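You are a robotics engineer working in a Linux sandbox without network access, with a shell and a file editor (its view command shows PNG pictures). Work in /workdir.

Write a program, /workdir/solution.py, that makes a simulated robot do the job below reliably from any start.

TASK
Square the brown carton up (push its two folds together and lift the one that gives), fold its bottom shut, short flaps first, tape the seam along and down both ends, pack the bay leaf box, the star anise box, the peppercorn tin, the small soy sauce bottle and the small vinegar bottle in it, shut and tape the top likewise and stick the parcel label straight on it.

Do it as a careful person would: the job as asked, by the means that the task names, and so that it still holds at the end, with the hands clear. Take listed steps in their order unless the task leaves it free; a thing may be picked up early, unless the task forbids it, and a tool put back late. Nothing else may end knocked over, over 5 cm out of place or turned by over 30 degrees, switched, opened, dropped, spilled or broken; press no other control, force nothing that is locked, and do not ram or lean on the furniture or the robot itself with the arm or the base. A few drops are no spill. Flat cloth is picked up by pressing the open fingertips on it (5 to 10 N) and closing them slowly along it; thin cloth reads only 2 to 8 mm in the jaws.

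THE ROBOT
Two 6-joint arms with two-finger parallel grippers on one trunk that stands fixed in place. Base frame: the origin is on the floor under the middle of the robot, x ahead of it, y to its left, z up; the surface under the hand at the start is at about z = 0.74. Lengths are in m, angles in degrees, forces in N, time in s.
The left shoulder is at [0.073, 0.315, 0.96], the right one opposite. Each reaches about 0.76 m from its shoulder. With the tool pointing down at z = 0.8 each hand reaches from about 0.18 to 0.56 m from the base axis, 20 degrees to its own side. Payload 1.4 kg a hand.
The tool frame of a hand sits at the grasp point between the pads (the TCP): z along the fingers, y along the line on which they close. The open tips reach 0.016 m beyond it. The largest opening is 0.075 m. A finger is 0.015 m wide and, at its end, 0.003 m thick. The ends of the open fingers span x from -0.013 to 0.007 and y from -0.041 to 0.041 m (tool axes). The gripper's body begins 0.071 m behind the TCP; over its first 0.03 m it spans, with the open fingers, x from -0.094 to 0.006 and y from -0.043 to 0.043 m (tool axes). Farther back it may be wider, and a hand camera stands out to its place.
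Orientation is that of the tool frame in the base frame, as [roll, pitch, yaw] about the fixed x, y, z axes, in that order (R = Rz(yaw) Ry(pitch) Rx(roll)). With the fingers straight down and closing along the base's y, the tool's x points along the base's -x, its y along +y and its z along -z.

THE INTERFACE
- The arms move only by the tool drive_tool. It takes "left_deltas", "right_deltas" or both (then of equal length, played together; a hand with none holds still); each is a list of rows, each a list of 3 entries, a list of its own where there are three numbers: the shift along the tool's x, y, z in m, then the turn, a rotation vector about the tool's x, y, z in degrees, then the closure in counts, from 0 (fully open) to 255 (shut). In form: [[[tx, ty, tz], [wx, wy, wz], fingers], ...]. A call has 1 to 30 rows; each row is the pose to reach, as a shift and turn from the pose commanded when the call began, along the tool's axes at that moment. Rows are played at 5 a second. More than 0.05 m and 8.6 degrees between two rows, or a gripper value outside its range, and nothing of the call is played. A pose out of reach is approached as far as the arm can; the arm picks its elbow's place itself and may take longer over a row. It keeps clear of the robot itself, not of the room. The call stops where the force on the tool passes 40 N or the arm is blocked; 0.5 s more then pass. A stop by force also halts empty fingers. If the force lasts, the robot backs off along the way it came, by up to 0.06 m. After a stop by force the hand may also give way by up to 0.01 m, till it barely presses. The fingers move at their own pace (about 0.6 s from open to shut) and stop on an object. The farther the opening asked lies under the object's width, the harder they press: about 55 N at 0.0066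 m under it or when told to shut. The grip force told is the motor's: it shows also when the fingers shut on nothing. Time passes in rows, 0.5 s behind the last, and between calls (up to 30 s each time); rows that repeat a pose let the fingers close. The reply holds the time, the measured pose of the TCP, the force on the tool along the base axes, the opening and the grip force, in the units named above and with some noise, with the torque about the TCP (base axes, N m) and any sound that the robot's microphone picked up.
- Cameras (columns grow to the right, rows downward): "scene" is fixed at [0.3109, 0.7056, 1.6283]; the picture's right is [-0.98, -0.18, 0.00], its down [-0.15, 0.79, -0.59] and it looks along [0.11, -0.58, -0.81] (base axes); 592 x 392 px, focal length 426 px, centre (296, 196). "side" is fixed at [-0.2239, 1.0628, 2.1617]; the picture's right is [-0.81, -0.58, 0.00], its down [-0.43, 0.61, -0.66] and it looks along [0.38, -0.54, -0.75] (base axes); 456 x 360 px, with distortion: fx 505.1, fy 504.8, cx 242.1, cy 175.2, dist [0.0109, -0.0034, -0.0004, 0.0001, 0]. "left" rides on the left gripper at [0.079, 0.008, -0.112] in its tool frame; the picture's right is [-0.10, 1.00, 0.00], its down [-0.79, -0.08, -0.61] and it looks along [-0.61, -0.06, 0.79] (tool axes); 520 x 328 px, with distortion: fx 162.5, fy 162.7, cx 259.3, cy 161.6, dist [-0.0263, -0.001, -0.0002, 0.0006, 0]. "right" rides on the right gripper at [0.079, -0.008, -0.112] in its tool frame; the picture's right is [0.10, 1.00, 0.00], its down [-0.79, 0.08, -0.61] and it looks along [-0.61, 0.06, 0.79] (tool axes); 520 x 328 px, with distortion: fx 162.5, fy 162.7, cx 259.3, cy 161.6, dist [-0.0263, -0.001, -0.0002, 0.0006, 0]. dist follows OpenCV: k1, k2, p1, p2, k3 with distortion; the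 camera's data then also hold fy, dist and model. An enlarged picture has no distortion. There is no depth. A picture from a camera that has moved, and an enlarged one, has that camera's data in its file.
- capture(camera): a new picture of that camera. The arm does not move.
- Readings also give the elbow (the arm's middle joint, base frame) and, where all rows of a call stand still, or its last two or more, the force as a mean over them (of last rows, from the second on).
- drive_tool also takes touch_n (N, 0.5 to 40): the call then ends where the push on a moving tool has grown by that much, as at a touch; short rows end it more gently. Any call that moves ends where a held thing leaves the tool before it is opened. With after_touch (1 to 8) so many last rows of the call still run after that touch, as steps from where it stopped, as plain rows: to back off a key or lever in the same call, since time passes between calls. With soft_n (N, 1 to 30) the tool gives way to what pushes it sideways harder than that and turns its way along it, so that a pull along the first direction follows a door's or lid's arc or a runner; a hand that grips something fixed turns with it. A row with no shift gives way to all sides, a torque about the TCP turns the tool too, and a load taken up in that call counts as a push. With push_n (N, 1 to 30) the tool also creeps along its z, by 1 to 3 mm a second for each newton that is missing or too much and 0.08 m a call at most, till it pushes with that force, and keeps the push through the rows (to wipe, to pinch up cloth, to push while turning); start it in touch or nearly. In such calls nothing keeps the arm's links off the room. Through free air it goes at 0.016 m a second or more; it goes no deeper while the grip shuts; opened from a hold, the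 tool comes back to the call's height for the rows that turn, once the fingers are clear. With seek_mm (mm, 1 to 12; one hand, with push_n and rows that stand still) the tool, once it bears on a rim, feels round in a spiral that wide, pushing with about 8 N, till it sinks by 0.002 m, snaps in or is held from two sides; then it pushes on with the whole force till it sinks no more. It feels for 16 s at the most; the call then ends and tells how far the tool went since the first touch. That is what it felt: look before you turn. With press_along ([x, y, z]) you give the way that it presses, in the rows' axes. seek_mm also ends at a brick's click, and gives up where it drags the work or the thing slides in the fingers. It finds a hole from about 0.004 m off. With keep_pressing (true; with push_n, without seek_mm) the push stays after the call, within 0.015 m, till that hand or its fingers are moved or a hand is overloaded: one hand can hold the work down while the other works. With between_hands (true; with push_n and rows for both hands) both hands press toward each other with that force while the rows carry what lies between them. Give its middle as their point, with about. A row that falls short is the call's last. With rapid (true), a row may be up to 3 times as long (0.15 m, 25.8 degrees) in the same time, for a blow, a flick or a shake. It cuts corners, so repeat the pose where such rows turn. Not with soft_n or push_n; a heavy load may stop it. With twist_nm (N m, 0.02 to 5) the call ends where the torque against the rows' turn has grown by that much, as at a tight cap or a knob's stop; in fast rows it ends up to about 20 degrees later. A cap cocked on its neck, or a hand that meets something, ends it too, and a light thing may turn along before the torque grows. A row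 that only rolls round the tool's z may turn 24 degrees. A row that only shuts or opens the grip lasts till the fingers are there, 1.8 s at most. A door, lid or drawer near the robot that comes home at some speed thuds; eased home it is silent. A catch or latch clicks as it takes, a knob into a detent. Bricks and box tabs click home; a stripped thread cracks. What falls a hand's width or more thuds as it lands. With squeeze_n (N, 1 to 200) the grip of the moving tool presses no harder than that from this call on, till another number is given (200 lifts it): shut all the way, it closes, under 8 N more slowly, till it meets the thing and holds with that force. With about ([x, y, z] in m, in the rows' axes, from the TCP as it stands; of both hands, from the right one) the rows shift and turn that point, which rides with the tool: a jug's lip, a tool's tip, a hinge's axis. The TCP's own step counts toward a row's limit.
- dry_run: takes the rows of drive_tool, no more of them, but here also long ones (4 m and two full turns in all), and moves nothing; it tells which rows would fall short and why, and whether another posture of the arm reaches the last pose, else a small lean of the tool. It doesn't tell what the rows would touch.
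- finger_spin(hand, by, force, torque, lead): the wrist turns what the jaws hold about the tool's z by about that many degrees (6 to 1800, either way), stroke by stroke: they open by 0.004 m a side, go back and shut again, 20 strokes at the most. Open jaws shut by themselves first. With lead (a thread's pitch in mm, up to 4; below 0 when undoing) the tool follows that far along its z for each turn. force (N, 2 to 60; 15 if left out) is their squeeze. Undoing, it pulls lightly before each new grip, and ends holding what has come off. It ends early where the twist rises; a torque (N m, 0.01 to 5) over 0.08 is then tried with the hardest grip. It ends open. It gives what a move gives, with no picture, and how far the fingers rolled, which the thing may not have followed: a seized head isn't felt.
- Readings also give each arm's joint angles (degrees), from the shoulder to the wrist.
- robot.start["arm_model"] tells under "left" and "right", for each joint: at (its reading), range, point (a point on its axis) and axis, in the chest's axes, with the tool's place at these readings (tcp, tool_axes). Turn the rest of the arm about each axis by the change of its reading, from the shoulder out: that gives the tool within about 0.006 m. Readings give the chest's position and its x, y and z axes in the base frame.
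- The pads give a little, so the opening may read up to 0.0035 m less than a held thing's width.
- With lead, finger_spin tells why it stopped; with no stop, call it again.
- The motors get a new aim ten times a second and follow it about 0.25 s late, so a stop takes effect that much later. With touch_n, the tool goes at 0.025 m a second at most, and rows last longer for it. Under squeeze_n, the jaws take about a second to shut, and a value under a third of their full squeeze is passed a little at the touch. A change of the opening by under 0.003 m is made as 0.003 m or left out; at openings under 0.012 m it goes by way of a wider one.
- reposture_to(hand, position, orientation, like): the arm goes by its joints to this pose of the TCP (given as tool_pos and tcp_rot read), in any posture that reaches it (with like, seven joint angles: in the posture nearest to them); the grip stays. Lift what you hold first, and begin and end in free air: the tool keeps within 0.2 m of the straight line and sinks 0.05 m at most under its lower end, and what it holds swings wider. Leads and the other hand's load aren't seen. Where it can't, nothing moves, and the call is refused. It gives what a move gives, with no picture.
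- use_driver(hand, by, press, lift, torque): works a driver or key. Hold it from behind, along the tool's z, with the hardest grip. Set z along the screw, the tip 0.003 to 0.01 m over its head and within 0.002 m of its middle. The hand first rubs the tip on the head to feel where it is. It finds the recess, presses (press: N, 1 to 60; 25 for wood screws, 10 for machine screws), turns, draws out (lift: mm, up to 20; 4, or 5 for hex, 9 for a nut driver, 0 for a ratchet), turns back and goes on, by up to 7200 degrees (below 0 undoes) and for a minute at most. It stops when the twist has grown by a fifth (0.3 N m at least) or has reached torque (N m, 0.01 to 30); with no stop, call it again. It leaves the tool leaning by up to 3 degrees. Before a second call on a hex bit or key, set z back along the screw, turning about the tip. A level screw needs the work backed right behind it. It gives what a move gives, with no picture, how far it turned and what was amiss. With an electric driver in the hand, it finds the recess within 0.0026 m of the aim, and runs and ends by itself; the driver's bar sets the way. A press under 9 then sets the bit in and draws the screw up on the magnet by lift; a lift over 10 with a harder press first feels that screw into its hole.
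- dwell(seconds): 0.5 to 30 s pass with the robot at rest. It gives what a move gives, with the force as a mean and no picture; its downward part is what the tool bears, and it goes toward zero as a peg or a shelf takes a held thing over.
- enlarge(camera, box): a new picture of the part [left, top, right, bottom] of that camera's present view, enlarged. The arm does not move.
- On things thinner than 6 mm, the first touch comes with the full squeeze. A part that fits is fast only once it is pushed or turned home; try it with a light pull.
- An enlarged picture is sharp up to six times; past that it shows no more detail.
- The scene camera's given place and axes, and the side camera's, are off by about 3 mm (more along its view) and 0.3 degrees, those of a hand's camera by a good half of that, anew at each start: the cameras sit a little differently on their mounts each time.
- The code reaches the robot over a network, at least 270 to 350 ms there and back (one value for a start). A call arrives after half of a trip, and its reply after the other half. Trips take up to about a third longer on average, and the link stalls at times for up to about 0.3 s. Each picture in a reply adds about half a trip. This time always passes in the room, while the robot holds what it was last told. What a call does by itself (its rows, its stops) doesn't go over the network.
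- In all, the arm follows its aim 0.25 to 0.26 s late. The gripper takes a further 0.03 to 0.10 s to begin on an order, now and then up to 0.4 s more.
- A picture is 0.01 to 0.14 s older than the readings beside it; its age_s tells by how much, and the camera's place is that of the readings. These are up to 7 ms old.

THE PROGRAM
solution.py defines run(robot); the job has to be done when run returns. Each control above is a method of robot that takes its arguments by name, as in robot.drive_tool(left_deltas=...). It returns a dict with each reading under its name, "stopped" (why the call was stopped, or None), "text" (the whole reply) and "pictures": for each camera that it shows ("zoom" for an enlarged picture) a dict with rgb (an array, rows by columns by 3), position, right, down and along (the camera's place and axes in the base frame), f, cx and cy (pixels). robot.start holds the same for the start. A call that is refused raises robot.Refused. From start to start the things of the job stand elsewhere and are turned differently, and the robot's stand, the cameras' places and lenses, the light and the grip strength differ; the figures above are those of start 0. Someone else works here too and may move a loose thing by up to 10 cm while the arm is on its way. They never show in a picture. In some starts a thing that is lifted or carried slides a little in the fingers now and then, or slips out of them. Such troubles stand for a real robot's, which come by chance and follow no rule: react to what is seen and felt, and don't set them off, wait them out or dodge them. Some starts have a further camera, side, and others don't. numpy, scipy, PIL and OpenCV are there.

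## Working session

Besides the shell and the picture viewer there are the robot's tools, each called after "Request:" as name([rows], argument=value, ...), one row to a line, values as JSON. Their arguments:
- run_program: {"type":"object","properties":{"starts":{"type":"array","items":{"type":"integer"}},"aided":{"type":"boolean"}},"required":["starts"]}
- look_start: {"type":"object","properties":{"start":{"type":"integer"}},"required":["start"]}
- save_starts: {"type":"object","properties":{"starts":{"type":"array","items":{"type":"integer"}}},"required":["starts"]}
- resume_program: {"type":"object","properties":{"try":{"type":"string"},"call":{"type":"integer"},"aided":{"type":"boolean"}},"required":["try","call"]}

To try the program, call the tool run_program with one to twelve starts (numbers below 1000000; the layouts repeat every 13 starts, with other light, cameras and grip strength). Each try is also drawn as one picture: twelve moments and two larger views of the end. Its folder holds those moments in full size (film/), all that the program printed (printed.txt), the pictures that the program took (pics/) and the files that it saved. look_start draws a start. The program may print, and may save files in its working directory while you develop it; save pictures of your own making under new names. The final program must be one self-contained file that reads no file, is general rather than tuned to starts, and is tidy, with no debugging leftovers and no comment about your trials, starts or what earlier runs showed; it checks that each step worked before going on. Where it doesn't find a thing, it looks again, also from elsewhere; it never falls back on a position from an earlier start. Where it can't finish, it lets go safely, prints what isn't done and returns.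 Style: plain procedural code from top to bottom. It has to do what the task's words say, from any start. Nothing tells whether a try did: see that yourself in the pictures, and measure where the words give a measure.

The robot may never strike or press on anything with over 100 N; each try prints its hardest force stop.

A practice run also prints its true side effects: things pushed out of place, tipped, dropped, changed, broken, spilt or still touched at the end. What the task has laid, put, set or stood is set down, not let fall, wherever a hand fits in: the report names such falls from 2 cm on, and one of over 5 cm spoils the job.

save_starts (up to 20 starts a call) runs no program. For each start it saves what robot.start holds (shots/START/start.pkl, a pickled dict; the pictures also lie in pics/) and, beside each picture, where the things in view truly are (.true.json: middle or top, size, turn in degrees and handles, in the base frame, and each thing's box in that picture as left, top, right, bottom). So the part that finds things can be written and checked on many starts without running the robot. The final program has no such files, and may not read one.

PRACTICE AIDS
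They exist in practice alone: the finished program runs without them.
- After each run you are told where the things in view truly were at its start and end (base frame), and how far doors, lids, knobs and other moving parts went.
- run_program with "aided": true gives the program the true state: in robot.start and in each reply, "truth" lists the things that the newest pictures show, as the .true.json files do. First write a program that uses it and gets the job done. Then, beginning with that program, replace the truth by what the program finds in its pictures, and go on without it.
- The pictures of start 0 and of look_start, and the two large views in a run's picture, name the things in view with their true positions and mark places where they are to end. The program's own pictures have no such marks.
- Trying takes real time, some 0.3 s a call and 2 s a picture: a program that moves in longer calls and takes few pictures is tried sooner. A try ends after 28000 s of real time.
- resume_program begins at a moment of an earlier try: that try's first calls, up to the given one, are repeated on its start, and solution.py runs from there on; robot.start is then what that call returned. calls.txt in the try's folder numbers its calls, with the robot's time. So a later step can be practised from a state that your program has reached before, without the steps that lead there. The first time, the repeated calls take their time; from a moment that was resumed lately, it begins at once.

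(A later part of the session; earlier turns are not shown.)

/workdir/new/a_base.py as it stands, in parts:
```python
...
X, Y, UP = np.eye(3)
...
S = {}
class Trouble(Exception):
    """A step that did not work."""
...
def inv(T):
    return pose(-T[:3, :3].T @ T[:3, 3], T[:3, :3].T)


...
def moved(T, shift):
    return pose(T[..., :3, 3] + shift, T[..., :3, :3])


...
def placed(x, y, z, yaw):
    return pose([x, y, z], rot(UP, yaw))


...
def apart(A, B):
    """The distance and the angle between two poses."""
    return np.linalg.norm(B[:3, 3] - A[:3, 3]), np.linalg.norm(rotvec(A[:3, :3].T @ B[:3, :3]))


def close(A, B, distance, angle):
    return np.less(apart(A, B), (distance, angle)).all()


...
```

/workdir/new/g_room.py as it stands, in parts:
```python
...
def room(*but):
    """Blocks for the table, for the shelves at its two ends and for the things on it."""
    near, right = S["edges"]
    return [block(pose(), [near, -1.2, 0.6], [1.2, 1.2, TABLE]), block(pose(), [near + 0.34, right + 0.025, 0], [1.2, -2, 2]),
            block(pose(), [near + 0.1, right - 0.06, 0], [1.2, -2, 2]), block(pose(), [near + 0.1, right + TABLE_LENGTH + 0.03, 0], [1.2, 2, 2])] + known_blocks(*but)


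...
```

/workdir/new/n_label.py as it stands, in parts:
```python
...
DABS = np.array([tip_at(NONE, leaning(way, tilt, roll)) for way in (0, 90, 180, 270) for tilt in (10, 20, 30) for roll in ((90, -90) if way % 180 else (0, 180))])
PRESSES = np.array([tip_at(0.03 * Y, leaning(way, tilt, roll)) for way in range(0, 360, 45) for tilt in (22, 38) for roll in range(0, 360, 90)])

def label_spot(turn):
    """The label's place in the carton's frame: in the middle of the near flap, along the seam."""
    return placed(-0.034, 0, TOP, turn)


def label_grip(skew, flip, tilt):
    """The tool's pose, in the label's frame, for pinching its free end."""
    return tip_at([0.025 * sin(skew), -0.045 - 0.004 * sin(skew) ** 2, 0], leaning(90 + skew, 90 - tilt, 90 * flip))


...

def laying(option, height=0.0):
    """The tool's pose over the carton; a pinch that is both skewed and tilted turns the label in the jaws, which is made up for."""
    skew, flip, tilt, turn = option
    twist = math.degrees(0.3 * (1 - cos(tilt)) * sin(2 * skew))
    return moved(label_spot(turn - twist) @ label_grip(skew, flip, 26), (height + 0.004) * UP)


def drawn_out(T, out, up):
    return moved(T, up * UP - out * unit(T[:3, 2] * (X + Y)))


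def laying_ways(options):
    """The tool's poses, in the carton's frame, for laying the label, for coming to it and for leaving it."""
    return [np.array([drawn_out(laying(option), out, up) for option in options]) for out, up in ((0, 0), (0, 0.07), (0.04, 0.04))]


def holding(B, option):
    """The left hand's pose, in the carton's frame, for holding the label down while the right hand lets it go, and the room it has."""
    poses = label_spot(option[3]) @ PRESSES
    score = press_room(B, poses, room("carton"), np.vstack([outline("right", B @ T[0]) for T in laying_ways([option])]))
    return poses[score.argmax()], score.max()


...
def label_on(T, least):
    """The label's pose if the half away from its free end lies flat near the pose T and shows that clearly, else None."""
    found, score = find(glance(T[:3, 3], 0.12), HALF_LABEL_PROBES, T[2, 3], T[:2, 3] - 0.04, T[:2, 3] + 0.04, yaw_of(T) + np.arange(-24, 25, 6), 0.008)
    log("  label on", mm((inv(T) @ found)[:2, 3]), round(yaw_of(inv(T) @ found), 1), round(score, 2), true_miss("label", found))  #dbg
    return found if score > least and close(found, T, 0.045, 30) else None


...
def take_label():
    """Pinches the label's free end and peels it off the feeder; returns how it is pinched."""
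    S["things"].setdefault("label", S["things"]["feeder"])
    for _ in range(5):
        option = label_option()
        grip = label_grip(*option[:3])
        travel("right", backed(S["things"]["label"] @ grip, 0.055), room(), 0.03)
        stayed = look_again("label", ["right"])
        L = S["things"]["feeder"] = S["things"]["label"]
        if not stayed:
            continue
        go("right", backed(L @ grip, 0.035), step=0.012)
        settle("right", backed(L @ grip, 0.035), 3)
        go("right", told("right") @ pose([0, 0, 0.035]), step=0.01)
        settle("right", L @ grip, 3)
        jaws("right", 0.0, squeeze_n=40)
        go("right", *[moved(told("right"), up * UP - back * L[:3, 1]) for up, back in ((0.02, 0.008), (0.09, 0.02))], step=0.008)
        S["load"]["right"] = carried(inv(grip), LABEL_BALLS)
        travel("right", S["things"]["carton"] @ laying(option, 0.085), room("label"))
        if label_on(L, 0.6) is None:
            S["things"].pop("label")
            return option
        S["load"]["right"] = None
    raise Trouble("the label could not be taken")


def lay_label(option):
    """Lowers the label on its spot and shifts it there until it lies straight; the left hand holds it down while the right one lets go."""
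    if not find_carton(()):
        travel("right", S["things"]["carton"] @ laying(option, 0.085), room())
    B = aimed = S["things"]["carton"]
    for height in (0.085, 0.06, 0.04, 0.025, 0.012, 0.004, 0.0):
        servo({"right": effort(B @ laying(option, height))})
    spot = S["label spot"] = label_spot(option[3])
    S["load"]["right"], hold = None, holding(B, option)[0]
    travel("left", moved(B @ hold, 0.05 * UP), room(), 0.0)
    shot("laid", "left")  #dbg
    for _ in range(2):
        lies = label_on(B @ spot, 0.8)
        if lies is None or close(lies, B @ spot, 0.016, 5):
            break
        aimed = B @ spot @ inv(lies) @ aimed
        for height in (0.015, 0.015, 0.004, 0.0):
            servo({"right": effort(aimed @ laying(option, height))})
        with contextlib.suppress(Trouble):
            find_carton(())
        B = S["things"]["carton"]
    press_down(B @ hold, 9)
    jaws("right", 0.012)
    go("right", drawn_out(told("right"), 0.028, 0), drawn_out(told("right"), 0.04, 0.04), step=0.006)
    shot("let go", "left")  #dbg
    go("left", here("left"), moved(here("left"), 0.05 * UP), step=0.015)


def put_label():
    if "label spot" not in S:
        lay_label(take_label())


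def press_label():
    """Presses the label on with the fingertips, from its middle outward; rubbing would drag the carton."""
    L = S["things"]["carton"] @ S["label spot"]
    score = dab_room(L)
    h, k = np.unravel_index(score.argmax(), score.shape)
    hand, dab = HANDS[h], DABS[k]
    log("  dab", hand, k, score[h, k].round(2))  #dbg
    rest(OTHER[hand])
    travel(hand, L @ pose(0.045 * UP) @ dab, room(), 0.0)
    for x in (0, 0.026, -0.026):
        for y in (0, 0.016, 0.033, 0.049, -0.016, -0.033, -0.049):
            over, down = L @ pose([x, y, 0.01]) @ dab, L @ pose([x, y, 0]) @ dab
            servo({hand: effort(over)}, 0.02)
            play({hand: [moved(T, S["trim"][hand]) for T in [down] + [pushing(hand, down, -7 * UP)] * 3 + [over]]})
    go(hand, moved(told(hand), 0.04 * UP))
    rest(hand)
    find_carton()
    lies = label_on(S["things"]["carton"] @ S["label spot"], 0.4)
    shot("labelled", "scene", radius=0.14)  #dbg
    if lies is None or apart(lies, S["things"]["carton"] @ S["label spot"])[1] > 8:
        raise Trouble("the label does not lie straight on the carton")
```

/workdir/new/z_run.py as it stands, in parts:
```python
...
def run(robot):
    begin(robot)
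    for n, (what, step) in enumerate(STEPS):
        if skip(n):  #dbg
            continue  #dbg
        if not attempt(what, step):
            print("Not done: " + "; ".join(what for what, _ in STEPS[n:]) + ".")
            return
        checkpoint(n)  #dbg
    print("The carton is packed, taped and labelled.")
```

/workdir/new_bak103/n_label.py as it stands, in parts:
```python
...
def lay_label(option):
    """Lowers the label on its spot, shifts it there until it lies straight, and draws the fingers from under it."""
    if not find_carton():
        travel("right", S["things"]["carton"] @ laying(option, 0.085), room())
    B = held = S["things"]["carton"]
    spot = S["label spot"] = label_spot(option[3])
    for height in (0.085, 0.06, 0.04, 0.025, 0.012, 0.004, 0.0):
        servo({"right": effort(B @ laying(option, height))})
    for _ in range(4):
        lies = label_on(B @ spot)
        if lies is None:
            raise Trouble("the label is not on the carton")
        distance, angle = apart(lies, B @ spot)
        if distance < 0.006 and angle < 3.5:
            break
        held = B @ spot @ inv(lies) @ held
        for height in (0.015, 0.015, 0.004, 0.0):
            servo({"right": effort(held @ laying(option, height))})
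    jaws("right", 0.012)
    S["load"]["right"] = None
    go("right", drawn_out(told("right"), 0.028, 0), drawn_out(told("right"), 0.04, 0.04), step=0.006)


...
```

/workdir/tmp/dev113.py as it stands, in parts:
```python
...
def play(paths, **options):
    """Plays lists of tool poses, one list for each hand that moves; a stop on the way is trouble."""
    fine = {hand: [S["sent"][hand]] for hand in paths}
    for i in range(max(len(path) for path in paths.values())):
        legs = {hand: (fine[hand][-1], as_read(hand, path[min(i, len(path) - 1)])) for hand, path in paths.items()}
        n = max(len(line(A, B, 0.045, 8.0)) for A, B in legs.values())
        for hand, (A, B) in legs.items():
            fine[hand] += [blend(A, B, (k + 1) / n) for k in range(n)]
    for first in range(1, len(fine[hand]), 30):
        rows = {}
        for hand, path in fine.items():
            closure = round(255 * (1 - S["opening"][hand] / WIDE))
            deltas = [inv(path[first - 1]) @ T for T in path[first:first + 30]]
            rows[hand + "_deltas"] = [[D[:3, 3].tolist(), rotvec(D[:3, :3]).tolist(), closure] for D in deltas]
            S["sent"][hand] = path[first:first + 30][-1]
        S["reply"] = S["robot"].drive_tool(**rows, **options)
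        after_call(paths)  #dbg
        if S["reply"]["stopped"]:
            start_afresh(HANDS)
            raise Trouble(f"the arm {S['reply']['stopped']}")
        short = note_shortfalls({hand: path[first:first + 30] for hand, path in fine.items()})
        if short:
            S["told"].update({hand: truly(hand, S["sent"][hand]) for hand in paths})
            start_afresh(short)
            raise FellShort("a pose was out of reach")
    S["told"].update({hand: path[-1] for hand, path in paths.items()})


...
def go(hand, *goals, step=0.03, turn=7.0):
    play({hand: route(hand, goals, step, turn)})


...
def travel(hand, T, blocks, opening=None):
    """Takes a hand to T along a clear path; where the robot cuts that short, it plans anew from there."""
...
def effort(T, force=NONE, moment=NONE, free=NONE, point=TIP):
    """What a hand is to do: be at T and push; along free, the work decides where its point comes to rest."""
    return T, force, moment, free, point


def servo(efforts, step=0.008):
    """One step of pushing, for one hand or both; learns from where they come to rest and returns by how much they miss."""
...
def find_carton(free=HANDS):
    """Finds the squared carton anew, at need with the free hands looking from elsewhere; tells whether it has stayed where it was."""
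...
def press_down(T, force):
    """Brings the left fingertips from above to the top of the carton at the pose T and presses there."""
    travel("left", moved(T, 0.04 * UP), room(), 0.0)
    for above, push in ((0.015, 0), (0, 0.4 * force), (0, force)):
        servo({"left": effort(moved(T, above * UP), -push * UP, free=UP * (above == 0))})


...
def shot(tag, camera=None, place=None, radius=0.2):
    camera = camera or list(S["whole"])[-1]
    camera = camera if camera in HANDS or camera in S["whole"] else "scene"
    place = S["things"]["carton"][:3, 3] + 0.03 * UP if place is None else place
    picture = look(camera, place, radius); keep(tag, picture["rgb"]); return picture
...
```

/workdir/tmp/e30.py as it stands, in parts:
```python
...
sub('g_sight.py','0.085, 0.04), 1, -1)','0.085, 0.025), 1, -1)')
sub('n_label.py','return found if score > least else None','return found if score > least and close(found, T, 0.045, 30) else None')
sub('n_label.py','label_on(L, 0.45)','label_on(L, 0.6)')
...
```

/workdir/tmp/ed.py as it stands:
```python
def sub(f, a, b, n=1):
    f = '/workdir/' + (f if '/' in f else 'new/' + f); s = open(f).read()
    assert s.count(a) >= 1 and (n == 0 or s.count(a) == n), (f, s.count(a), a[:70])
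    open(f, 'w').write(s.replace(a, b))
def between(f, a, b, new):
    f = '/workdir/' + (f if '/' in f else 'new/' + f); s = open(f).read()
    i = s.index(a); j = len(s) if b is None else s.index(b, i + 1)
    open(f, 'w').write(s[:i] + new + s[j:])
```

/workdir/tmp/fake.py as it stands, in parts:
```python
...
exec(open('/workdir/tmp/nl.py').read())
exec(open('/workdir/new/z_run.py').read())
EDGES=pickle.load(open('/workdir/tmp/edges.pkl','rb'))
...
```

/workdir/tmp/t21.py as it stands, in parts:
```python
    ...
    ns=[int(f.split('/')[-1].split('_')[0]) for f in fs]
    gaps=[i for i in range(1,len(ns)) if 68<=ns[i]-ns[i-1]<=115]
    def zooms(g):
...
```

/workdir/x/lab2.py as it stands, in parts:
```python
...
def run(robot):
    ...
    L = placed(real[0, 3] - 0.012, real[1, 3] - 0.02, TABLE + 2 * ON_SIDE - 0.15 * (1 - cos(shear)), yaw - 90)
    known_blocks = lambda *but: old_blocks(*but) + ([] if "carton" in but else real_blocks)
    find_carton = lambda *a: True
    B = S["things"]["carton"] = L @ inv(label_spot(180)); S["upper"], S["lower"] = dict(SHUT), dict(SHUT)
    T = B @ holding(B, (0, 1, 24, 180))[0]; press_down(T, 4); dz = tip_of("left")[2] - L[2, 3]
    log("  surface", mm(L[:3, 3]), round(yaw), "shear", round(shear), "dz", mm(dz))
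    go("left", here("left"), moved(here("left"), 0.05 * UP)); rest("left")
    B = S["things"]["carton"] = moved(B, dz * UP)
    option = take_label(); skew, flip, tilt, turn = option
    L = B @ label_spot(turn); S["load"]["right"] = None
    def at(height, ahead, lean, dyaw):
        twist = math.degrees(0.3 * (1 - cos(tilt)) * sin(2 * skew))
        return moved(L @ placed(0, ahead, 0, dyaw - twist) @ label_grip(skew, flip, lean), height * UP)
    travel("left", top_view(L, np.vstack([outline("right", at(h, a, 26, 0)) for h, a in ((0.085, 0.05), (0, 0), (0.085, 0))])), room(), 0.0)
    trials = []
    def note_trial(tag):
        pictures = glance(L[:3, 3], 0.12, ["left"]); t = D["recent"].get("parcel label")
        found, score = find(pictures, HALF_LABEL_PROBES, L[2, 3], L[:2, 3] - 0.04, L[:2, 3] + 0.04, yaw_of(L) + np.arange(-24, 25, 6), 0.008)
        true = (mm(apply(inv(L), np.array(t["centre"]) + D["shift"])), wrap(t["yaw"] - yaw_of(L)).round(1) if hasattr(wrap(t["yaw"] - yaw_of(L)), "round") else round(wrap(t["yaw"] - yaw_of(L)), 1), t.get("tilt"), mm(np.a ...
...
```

```bash
cd /workdir && sed -n 330,480p runs/116_start1018/calls.txt | awk '{printf "%s:%s:%s  ", $1,$2,$4} END {print ""}' | sed 's/drive_tool/d/g' | fold -w 200; ls runs/116_start1018/pics | grep -v json | awk -F_ '$1>250 && $1<560' | tr '\n' ' '
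```

```text
330:805.4:capture  331:807.5:d  332:808.5:d  333:810.0:d  334:811.6:d  335:813.5:d  336:813.8:capture  337:818.5:d  338:818.8:enlarge  339:819.3:enlarge  340:819.9:capture  341:822.6:d  342:823.8:d  3
43:825.9:d  344:828.4:d  345:830.2:d  346:831.3:d  347:838.7:d  348:842.5:d  349:842.9:capture  350:850.5:d  351:855.2:d  352:856.6:d  353:857.7:d  354:859.4:d  355:861.6:d  356:863.3:d  357:864.8:d  
358:865.2:enlarge  359:865.7:enlarge  360:866.2:capture  361:868.3:d  362:869.4:d  363:870.8:d  364:872.5:d  365:874.1:d  366:874.5:capture  367:882.0:d  368:886.5:d  369:886.8:capture  370:888.2:d  3
71:889.5:d  372:890.9:d  373:892.4:d  374:893.5:d  375:894.7:d  376:895.8:d  377:897.1:d  378:898.4:d  379:899.6:d  380:900.9:d  381:902.7:d  382:904.0:d  383:905.4:d  384:907.4:dwell  385:908.4:d  38
6:909.9:d  387:912.4:d  388:913.5:reposture_to  389:917.8:d  390:918.8:d  391:921.3:d  392:922.4:reposture_to  393:929.6:d  394:933.4:d  395:934.9:d  396:935.9:d  397:937.6:d  398:939.9:d  399:941.5:d
  400:948.6:d  401:950.3:d  402:950.6:enlarge  403:951.1:enlarge  404:951.7:capture  405:952.2:capture  406:962.0:d  407:963.8:d  408:964.1:enlarge  409:964.6:enlarge  410:965.1:capture  411:967.3:d  
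412:968.3:d  413:969.8:d  414:971.4:d  415:973.1:d  416:973.4:capture  417:978.0:d  418:978.4:enlarge  419:978.9:enlarge  420:979.4:capture  421:982.2:d  422:983.5:d  423:985.5:d  424:988.0:d  425:990
.1:d  426:991.1:d  427:998.4:d  428:1002.9:d  429:1003.9:reposture_to  430:1004.3:capture  431:1011.9:d  432:1015.8:d  433:1017.2:d  434:1018.3:d  435:1019.9:d  436:1021.4:d  437:1023.1:d  438:1024.7:
d  439:1025.0:enlarge  440:1025.6:enlarge  441:1026.2:capture  442:1028.3:d  443:1029.3:d  444:1030.8:d  445:1032.4:d  446:1034.1:d  447:1034.5:capture  448:1042.3:d  449:1047.0:d  450:1047.3:capture 
 451:1048.7:d  452:1050.0:d  453:1051.4:d  454:1052.9:d  455:1053.9:d  456:1055.2:d  457:1056.3:d  458:1057.5:d  459:1058.6:d  460:1059.8:d  461:1061.1:d  462:1063.0:d  463:1064.2:d  464:1065.5:d  465
:1067.0:d  466:1068.2:d  467:1069.4:d  468:1070.5:d  469:1071.7:d  470:1073.0:d  471:1074.7:d  472:1076.3:d  473:1077.8:d  474:1079.0:d  475:1080.3:d  476:1083.9:d  477:1088.0:d  478:1089.9:d  479:109
1.7:d  480:1093.4:d  
251_zoom.png 252_zoom.png 253_left.png 265_right.png 333_zoom.png 334_zoom.png 335_left.png 338_zoom.png 339_zoom.png 340_left.png 342_right.png 345_zoom.png 346_zoom.png 347_left.png 348_right.png 351_zoom.png 352_zoom.png 353_left.png 354_right.png 361_zoom.png 362_zoom.png 363_left.png 364_right.png 368_zoom.png 369_zoom.png 370_right.png 376_right.png 378_zoom.png 379_zoom.png 380_left.png 389_right.png 399_zoom.png 400_zoom.png 401_right.png 407_right.png 410_right.png 445_zoom.png 446_zoom.png 447_left.png 448_right.png 451_zoom.png 452_zoom.png 453_right.png 459_right.png 461_zoom.png 462_zoom.png 463_left.png 474_right.png 483_zoom.png 484_zoom.png 485_right.png 491_right.png 494_right.png 
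```

```bash
cd /workdir && python3 tmp/t21.py mont 116 1011 1012 1013 1014 1015
```

```text
Traceback (most recent call last):
  File "/workdir/tmp/t21.py", line 18, in <module>
    z=zooms(gaps[0]); allz=[f for f in fs if 'zoom' in f]
            ~~~~^^^
IndexError: list index out of range
```

View /workdir/tmp/mont.jpg

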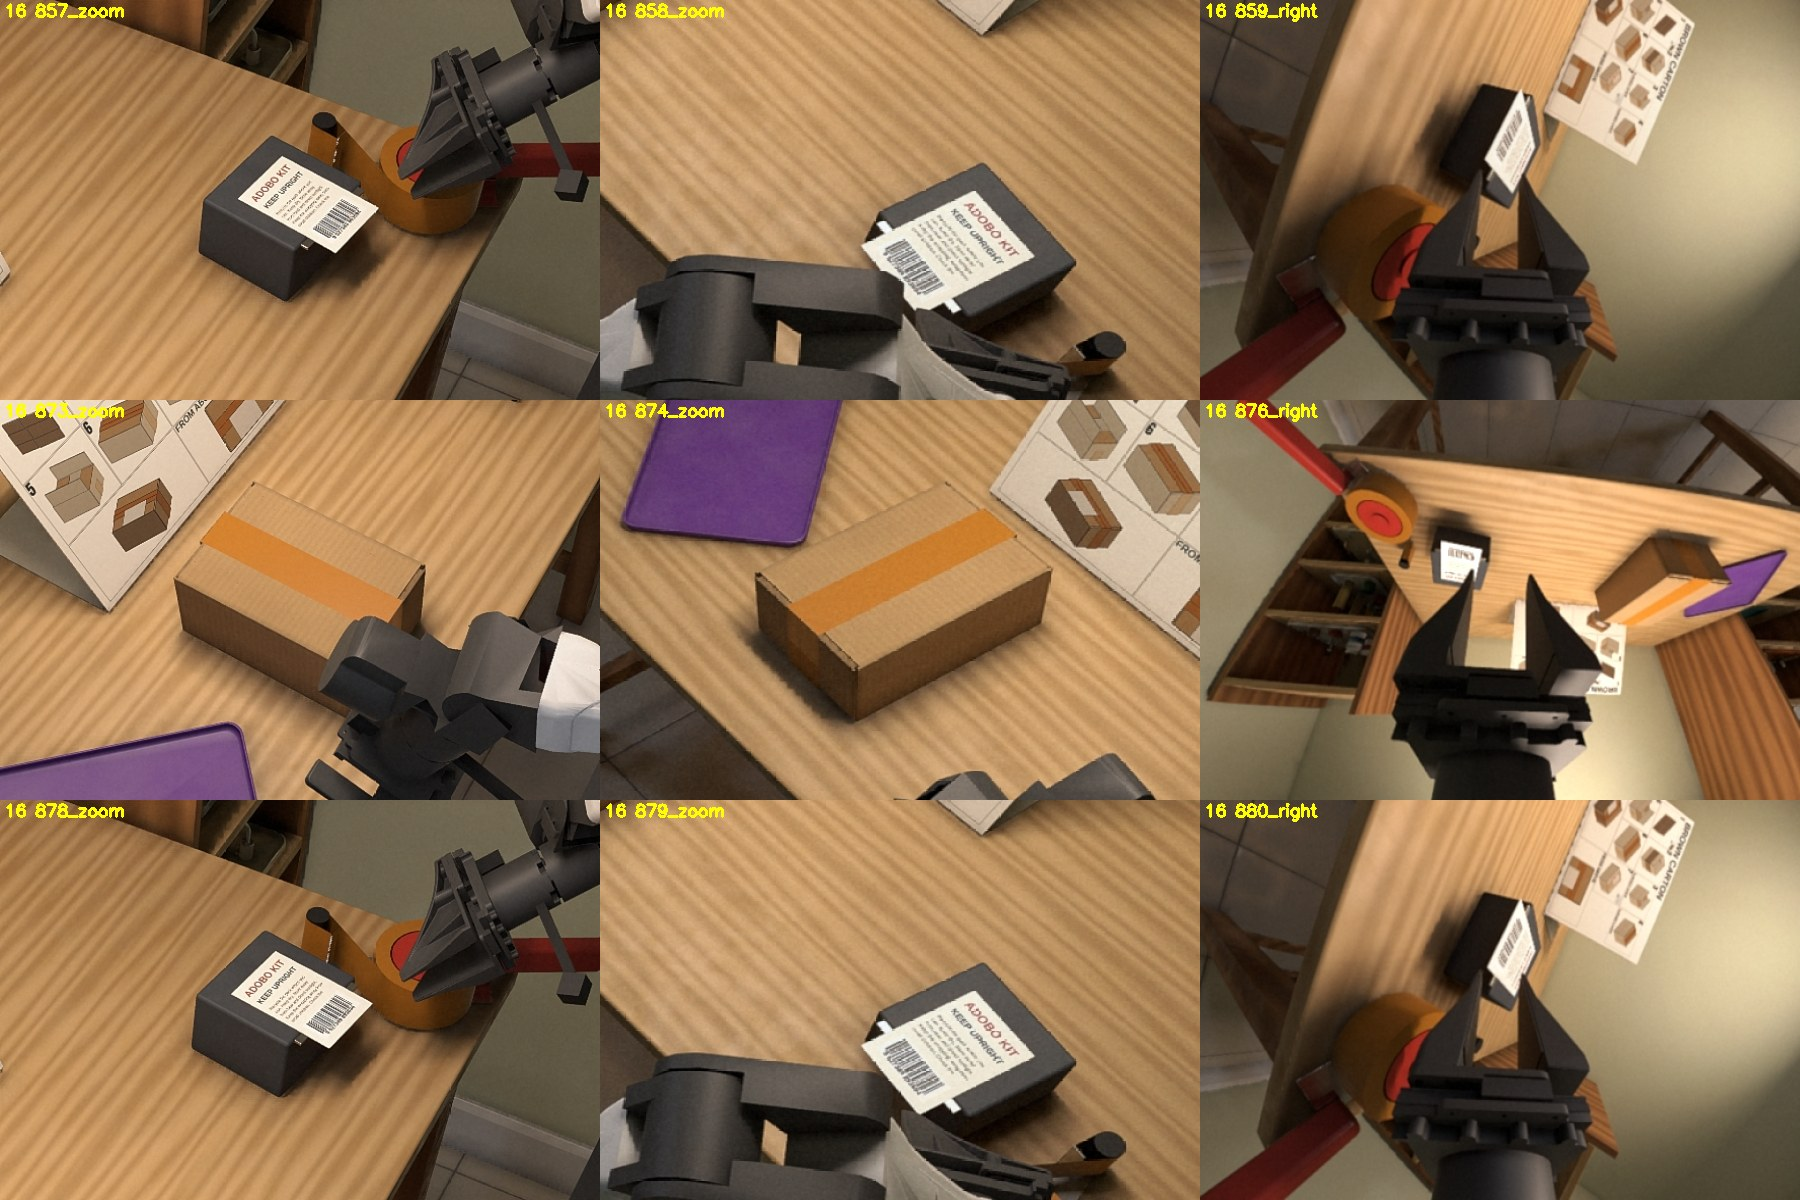

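```bash
cd /workdir && for s in 1011 1012 1018; do ls runs/116_start$s/pics | grep png | awk -F_ '{print $1}' | sort -n | awk 'NR>1 && $1-p>40 {printf "%d-%d ", p, $1} {p=$1} END {print "last", p}'; done; cat tmp/mont.py; python3 - <<'E'
import re
L=[l.split() for l in open('/workdir/runs/116_start1018/calls.txt')]
n=0
for l in L:
    pass
import collections
print(collections.Counter(l[3] for l in L))
E
ls runs/116_start1018/pics | grep png | awk -F_ '{print $1}' | sort -n | head -40 | tr '\n' ' '; head -40 runs/116_start1018/calls.txt | awk '{printf "%s:%s ", $1, substr($4,1,1)}'
```

```text
93-137 301-369 710-777 849-906 last 932
302-369 610-651 721-787 860-915 last 941
73-118 265-333 494-561 957-1024 1097-1152 last 1178
#!/usr/bin/env python3
"""mont.py rundir n n n ... [-w width] -> tmp/mont.jpg"""
import sys,glob,cv2,numpy as np
a=sys.argv[1:]; W=520
if '-w' in a: i=a.index('-w'); W=int(a[i+1]); a=a[:i]+a[i+2:]
ims=[]
for x in a:
    if not x.isdigit() or '_' in x: run=glob.glob(f'/workdir/runs/{x}*')[0]; continue
    for f in glob.glob(f'{run}/pics/{int(x):03d}_*.png'):
        im=cv2.resize(cv2.imread(f),(W,W*2//3),interpolation=cv2.INTER_AREA); cv2.putText(im,run[-2:]+' '+f.split('/')[-1][:-4],(4,16),cv2.FONT_HERSHEY_SIMPLEX,0.55,(0,255,255),2); ims.append(im)
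n=3 if len(ims)>4 else 2
ims+=[np.zeros_like(ims[0])]*(-len(ims)%n)
cv2.imwrite('/workdir/tmp/mont.jpg',np.vstack([np.hstack(ims[i:i+n]) for i in range(0,len(ims),n)]),[1,88])
Counter({'drive_tool': 870, 'enlarge': 122, 'capture': 113, 'dwell': 12, 'reposture_to': 3})
000 000 000 000 006 008 011 012 015 016 018 019 022 023 025 027 029 030 033 034 039 040 041 042 043 044 045 046 049 050 051 070 071 072 073 118 119 120 121 126 1:d 2:d 3:d 4:c 5:c 6:d 7:c 8:c 9:d 10:c 11:c 12:d 13:c 14:c 15:d 16:c 17:c 18:d 19:c 20:c 21:d 22:c 23:c 24:d 25:c 26:c 27:d 28:d 29:e 30:e 31:e 32:e 33:e 34:e 35:c 36:c 37:d 38:e 39:e 40:c 
```

```bash
cd /workdir && sed -i 's/68<=ns\[i\]-ns\[i-1\]<=115/63<=ns[i]-ns[i-1]<=115/' tmp/t21.py && python3 tmp/t21.py mont 116 1011 1012 1013 1014 1015
```

```text
(no output)
```

View /workdir/tmp/mont.jpg

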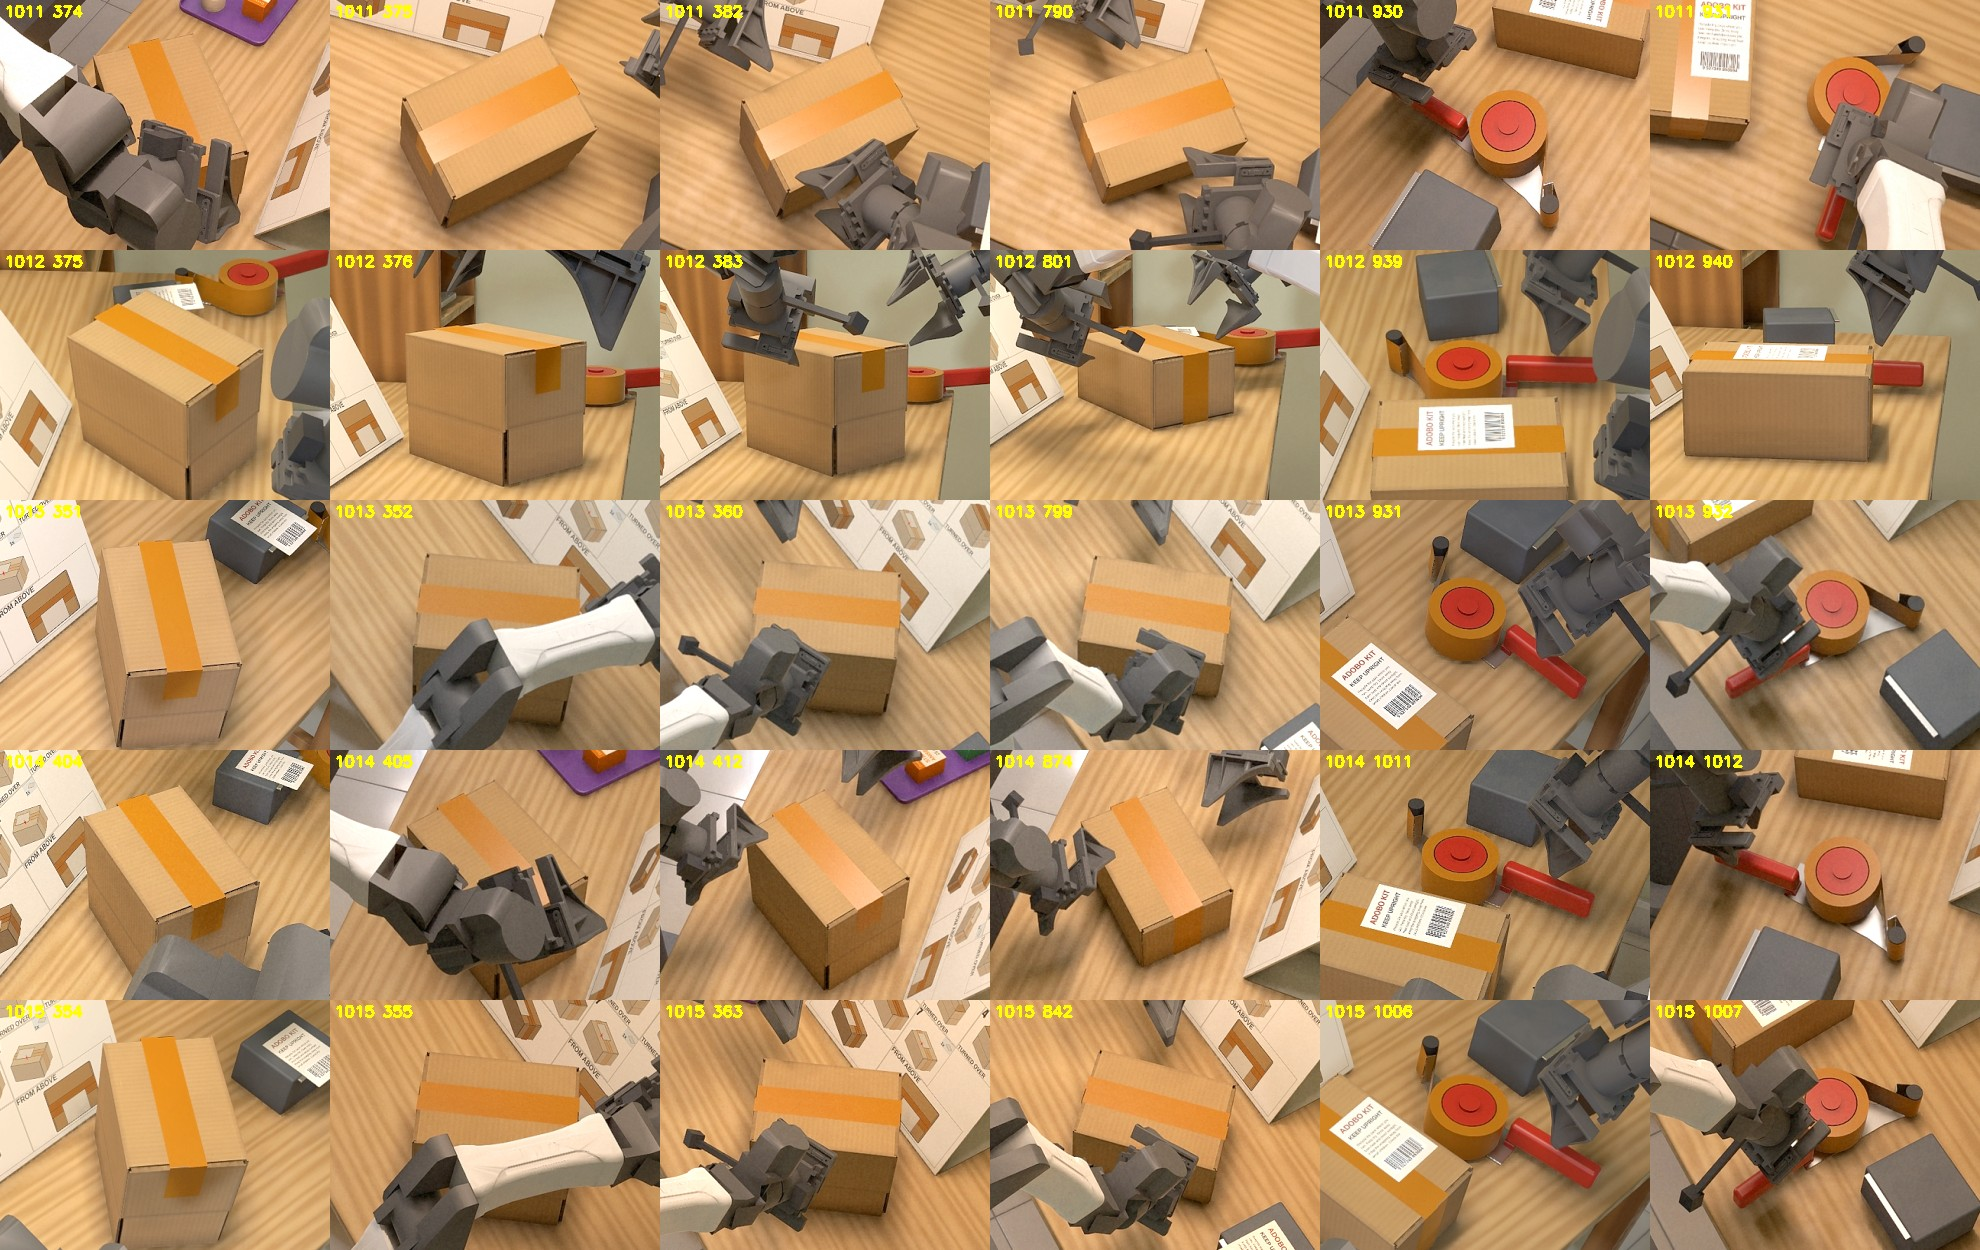

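```bash
cd /workdir && python3 tmp/mont.py 116_start1018 333 334 338 342 345 346 348 354 378 379 380 399 400 445 446 -w 560
```

```text
(no output)
```

View /workdir/tmp/mont.jpg

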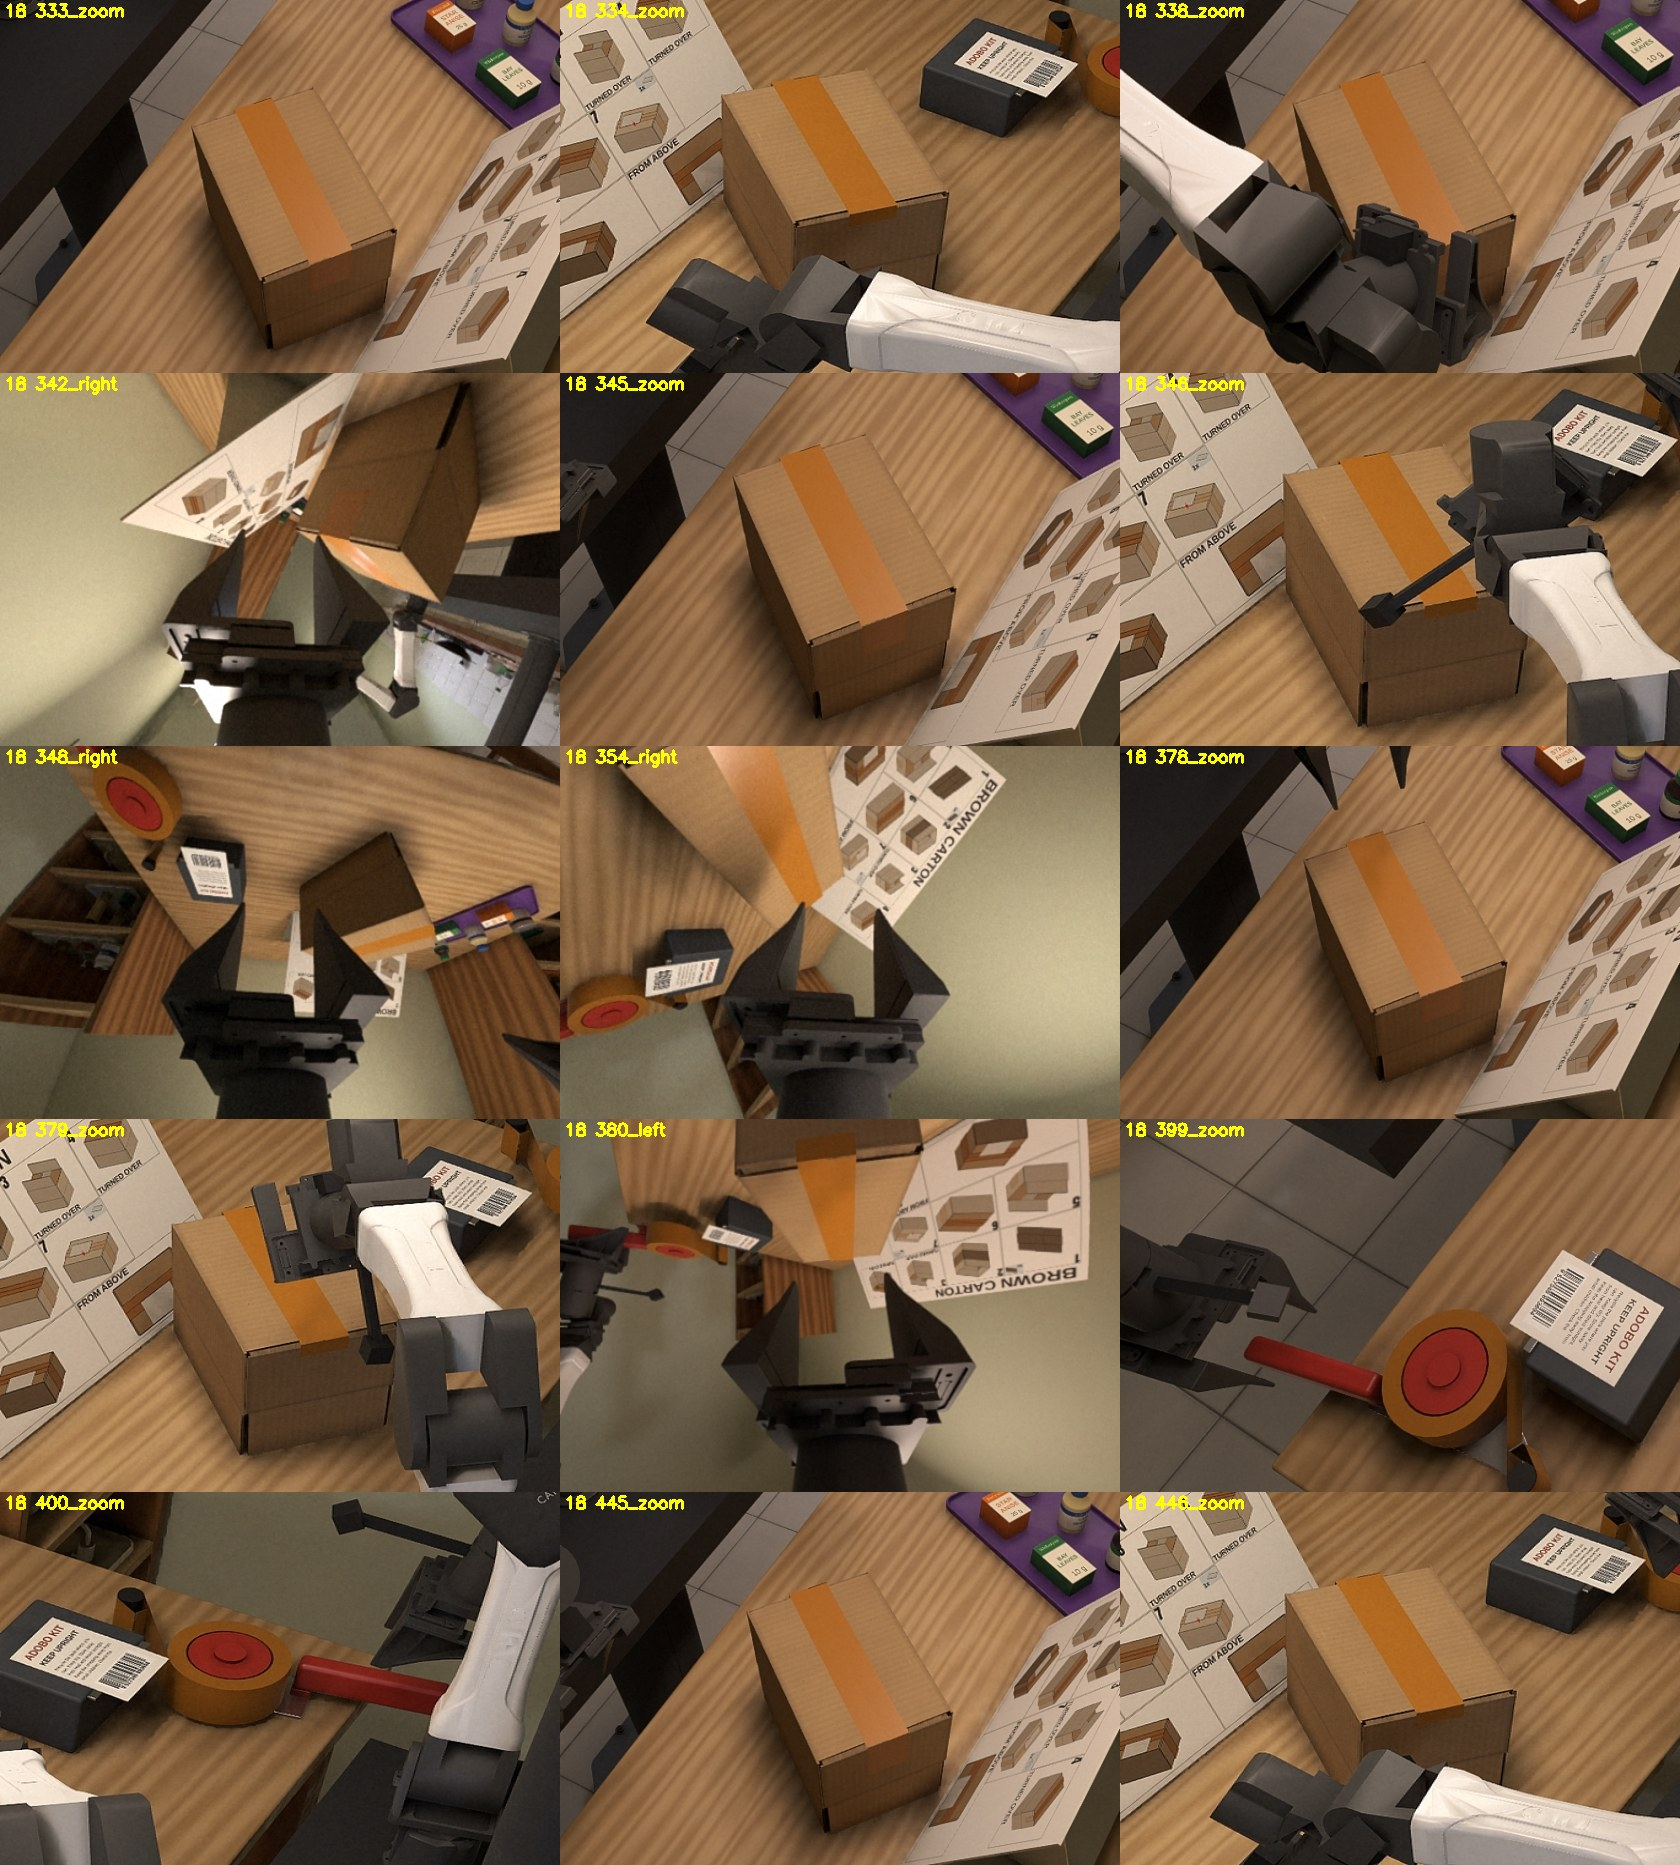

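```bash
cd /workdir/tmp && cat > e118.py <<'E'
from ed import sub
sub('n_label.py','''PRESSES = np.array(''','''LOWERING = [(0.085, 0.05), (0.06, 0.044), (0.04, 0.031), (0.025, 0.023), (0.012, 0.018), (0.004, 0.012), (0, 0.006), (0, 0)]
PRESSES = np.array(''')
sub('n_label.py','''def laying(option, height=0.0):''','''def laying(option, height=0.0, ahead=0.0):''')
sub('n_label.py','''    return moved(label_spot(turn - twist) @ label_grip(skew, flip, 26), (height + 0.004) * UP)''',
'''    return label_spot(turn) @ placed(0, ahead, height + 0.011, -twist) @ label_grip(skew, flip, 20)''')
sub('n_label.py','''    return [np.array([drawn_out(laying(option), out, up) for option in options]) for out, up in ((0, 0), (0, 0.07), (0.04, 0.04))]''',
'''    return [np.array([drawn_out(laying(option, *stop), out, out) for option in options]) for stop, out in ((LOWERING[-1], 0), (LOWERING[0], 0), (LOWERING[-1], 0.04))]''')
sub('n_label.py','''        travel("right", S["things"]["carton"] @ laying(option, 0.085), room("label"))''','''        travel("right", S["things"]["carton"] @ laying(option, *LOWERING[0]), room("label"))''')
s=open('/workdir/new/n_label.py').read()
a=s.index('def lay_label(option):'); b=s.index('    press_down(B @ hold, 9)')
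s=s[:a]+'''def lower_label(option):
    """Lowers the label on its spot, drawing it back so that it cannot buckle; one that lies askew is raised a little and lowered anew."""
    if not find_carton(()):
        travel("right", S["things"]["carton"] @ laying(option, *LOWERING[0]), room())
    spot, aimed = label_spot(option[3]), S["things"]["carton"]
    for tries in range(3):
        for stop in LOWERING[4:2:-1] + LOWERING[3:] if tries else LOWERING:
            servo({"right": effort(aimed @ laying(option, *stop))})
        shot("laid", "scene", radius=0.14)  #dbg
        if tries:
            with contextlib.suppress(Trouble):
                find_carton(())
        wanted = S["things"]["carton"] @ spot
        lies = label_on(wanted, 0.75)
        if lies is None or close(lies, wanted, 0.018, 3 + tries):
            break
        aimed = wanted @ inv(lies) @ aimed
    S["load"]["right"], S["label spot"] = None, spot


def release_label(option):
    """The left hand holds the label down while the right one lets it go."""
    B = S["things"]["carton"]
'''+s[b:]
open('/workdir/new/n_label.py','w').write(s)
sub('n_label.py','''    press_down(B @ hold, 9)''','''    press_down(B @ holding(B, option)[0], 9)''')
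sub('n_label.py','''        lay_label(take_label())''','''        option = take_label()
        lower_label(option)
        release_label(option)''')
sub('n_label.py','''    if lies is None or apart(lies, S["things"]["carton"] @ S["label spot"])[1] > 8:
        raise Trouble("the label does not lie straight on the carton")''','''    if lies is None:
        raise Trouble("the label does not lie flat on the carton")
    S["askew"] = apart(lies, S["things"]["carton"] @ S["label spot"])[1]''')
sub('z_run.py','''    print("The carton is packed, taped and labelled.")''','''    print("The carton is packed, taped and labelled." if S["askew"] < 8 else "Not done: the label is on, but not straight.")''')
E
python3 e118.py; cd /workdir; grep -n "settle(" new/*.py; grep -n "def lookout" -A16 new/g_room.py; sed -n 140,152p new/g_room.py; grep -n "def placed" -A4 new/a_base.py; grep -n "def close" -A4 new/a_base.py
```

```text
new/c_move.py:125:def settle(hand, T, tries=2):
new/h_gun.py:18:        settle("right", backed(T, 0.04))
new/h_gun.py:56:        settle("right", moved(T, 0.012 * UP), 1)
new/i_open.py:220:    settle(hand, backed(B @ flap_grip(*option, tilt), 0.06))
new/j_flaps.py:82:            settle(hand, T, 4)
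new/m_pack.py:88:        settle("left", moved(T, 0.035 * UP))
new/m_pack.py:90:        settle("left", T, 3)
new/n_label.py:121:        settle("right", backed(L @ grip, 0.035), 3)
new/n_label.py:123:        settle("right", L @ grip, 3)
114:def lookout(hand, place, facing=UP):
115-    """A free pose from which a hand's camera sees a place well, from the side that the place faces."""
116-    T = forward(ARM[hand], np.random.default_rng(0).uniform([-55, -25, 50, -10, 30, -100], [55, 60, 140, 75, 150, 100], (6000, 6)))[0]
117-    to = place - T[:, :3, 3] - T[:, :3, :3] @ LENS
118-    view = np.minimum((unit(to) * (T[:, :3, :3] @ [-0.2, 0, 0.98])).sum(1), 0.85) + np.minimum(-unit(to) @ facing, 0.65) - 2 * np.abs(np.linalg.norm(to, axis=1) - 0.27)
119-    few = np.argsort(-view)[:600]
120-    score = ease(hand, T[few], room(), other_arm(hand), width(hand), S["load"][hand], 0.06, 0.0)
121-    return T[few][(2 * np.minimum(score, 0.7) + view[few]).argmax()]
122-
123-
124-def look_out(hands, place):
125-    """Sends some hands to where they see a place well; returns where they came from."""
126-    stations = {hand: told(hand) for hand in reversed(list(hands))}
127-    for hand in hands:
128-        travel(hand, lookout(hand, place), room())
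129-    return stations
130-
def look_again(name, hands=HANDS):
    """Finds a thing anew near where it was last seen, at need from elsewhere; tells whether it has stayed there."""
    place, pictures = S["things"][name][:3, 3], []
    for k, (radius, within, step) in enumerate(((0.25 if name == "carton" else 0.2, 0.13, 0.012), (0.33, 0.13, 0.008), (0.3, 0.25, 0.009))):
        stations = look_out(hands if k == 2 else (), place)
        pictures = pictures * (k < 2) + glance(place, radius, hands)
        T, clear = search(name, pictures, place, within, step)
        if clear:
            S["last seen in"] = pictures
            return has_stayed(name, T, stations)
    raise Trouble(f"the {name} is not to be seen")


98:def placed(x, y, z, yaw):
99-    return pose([x, y, z], rot(UP, yaw))
100-
101-
102-def yaw_of(T):
116:def close(A, B, distance, angle):
117-    return np.less(apart(A, B), (distance, angle)).all()
118-
119-
120-def line(A, B, step=0.03, turn=7.0):
```

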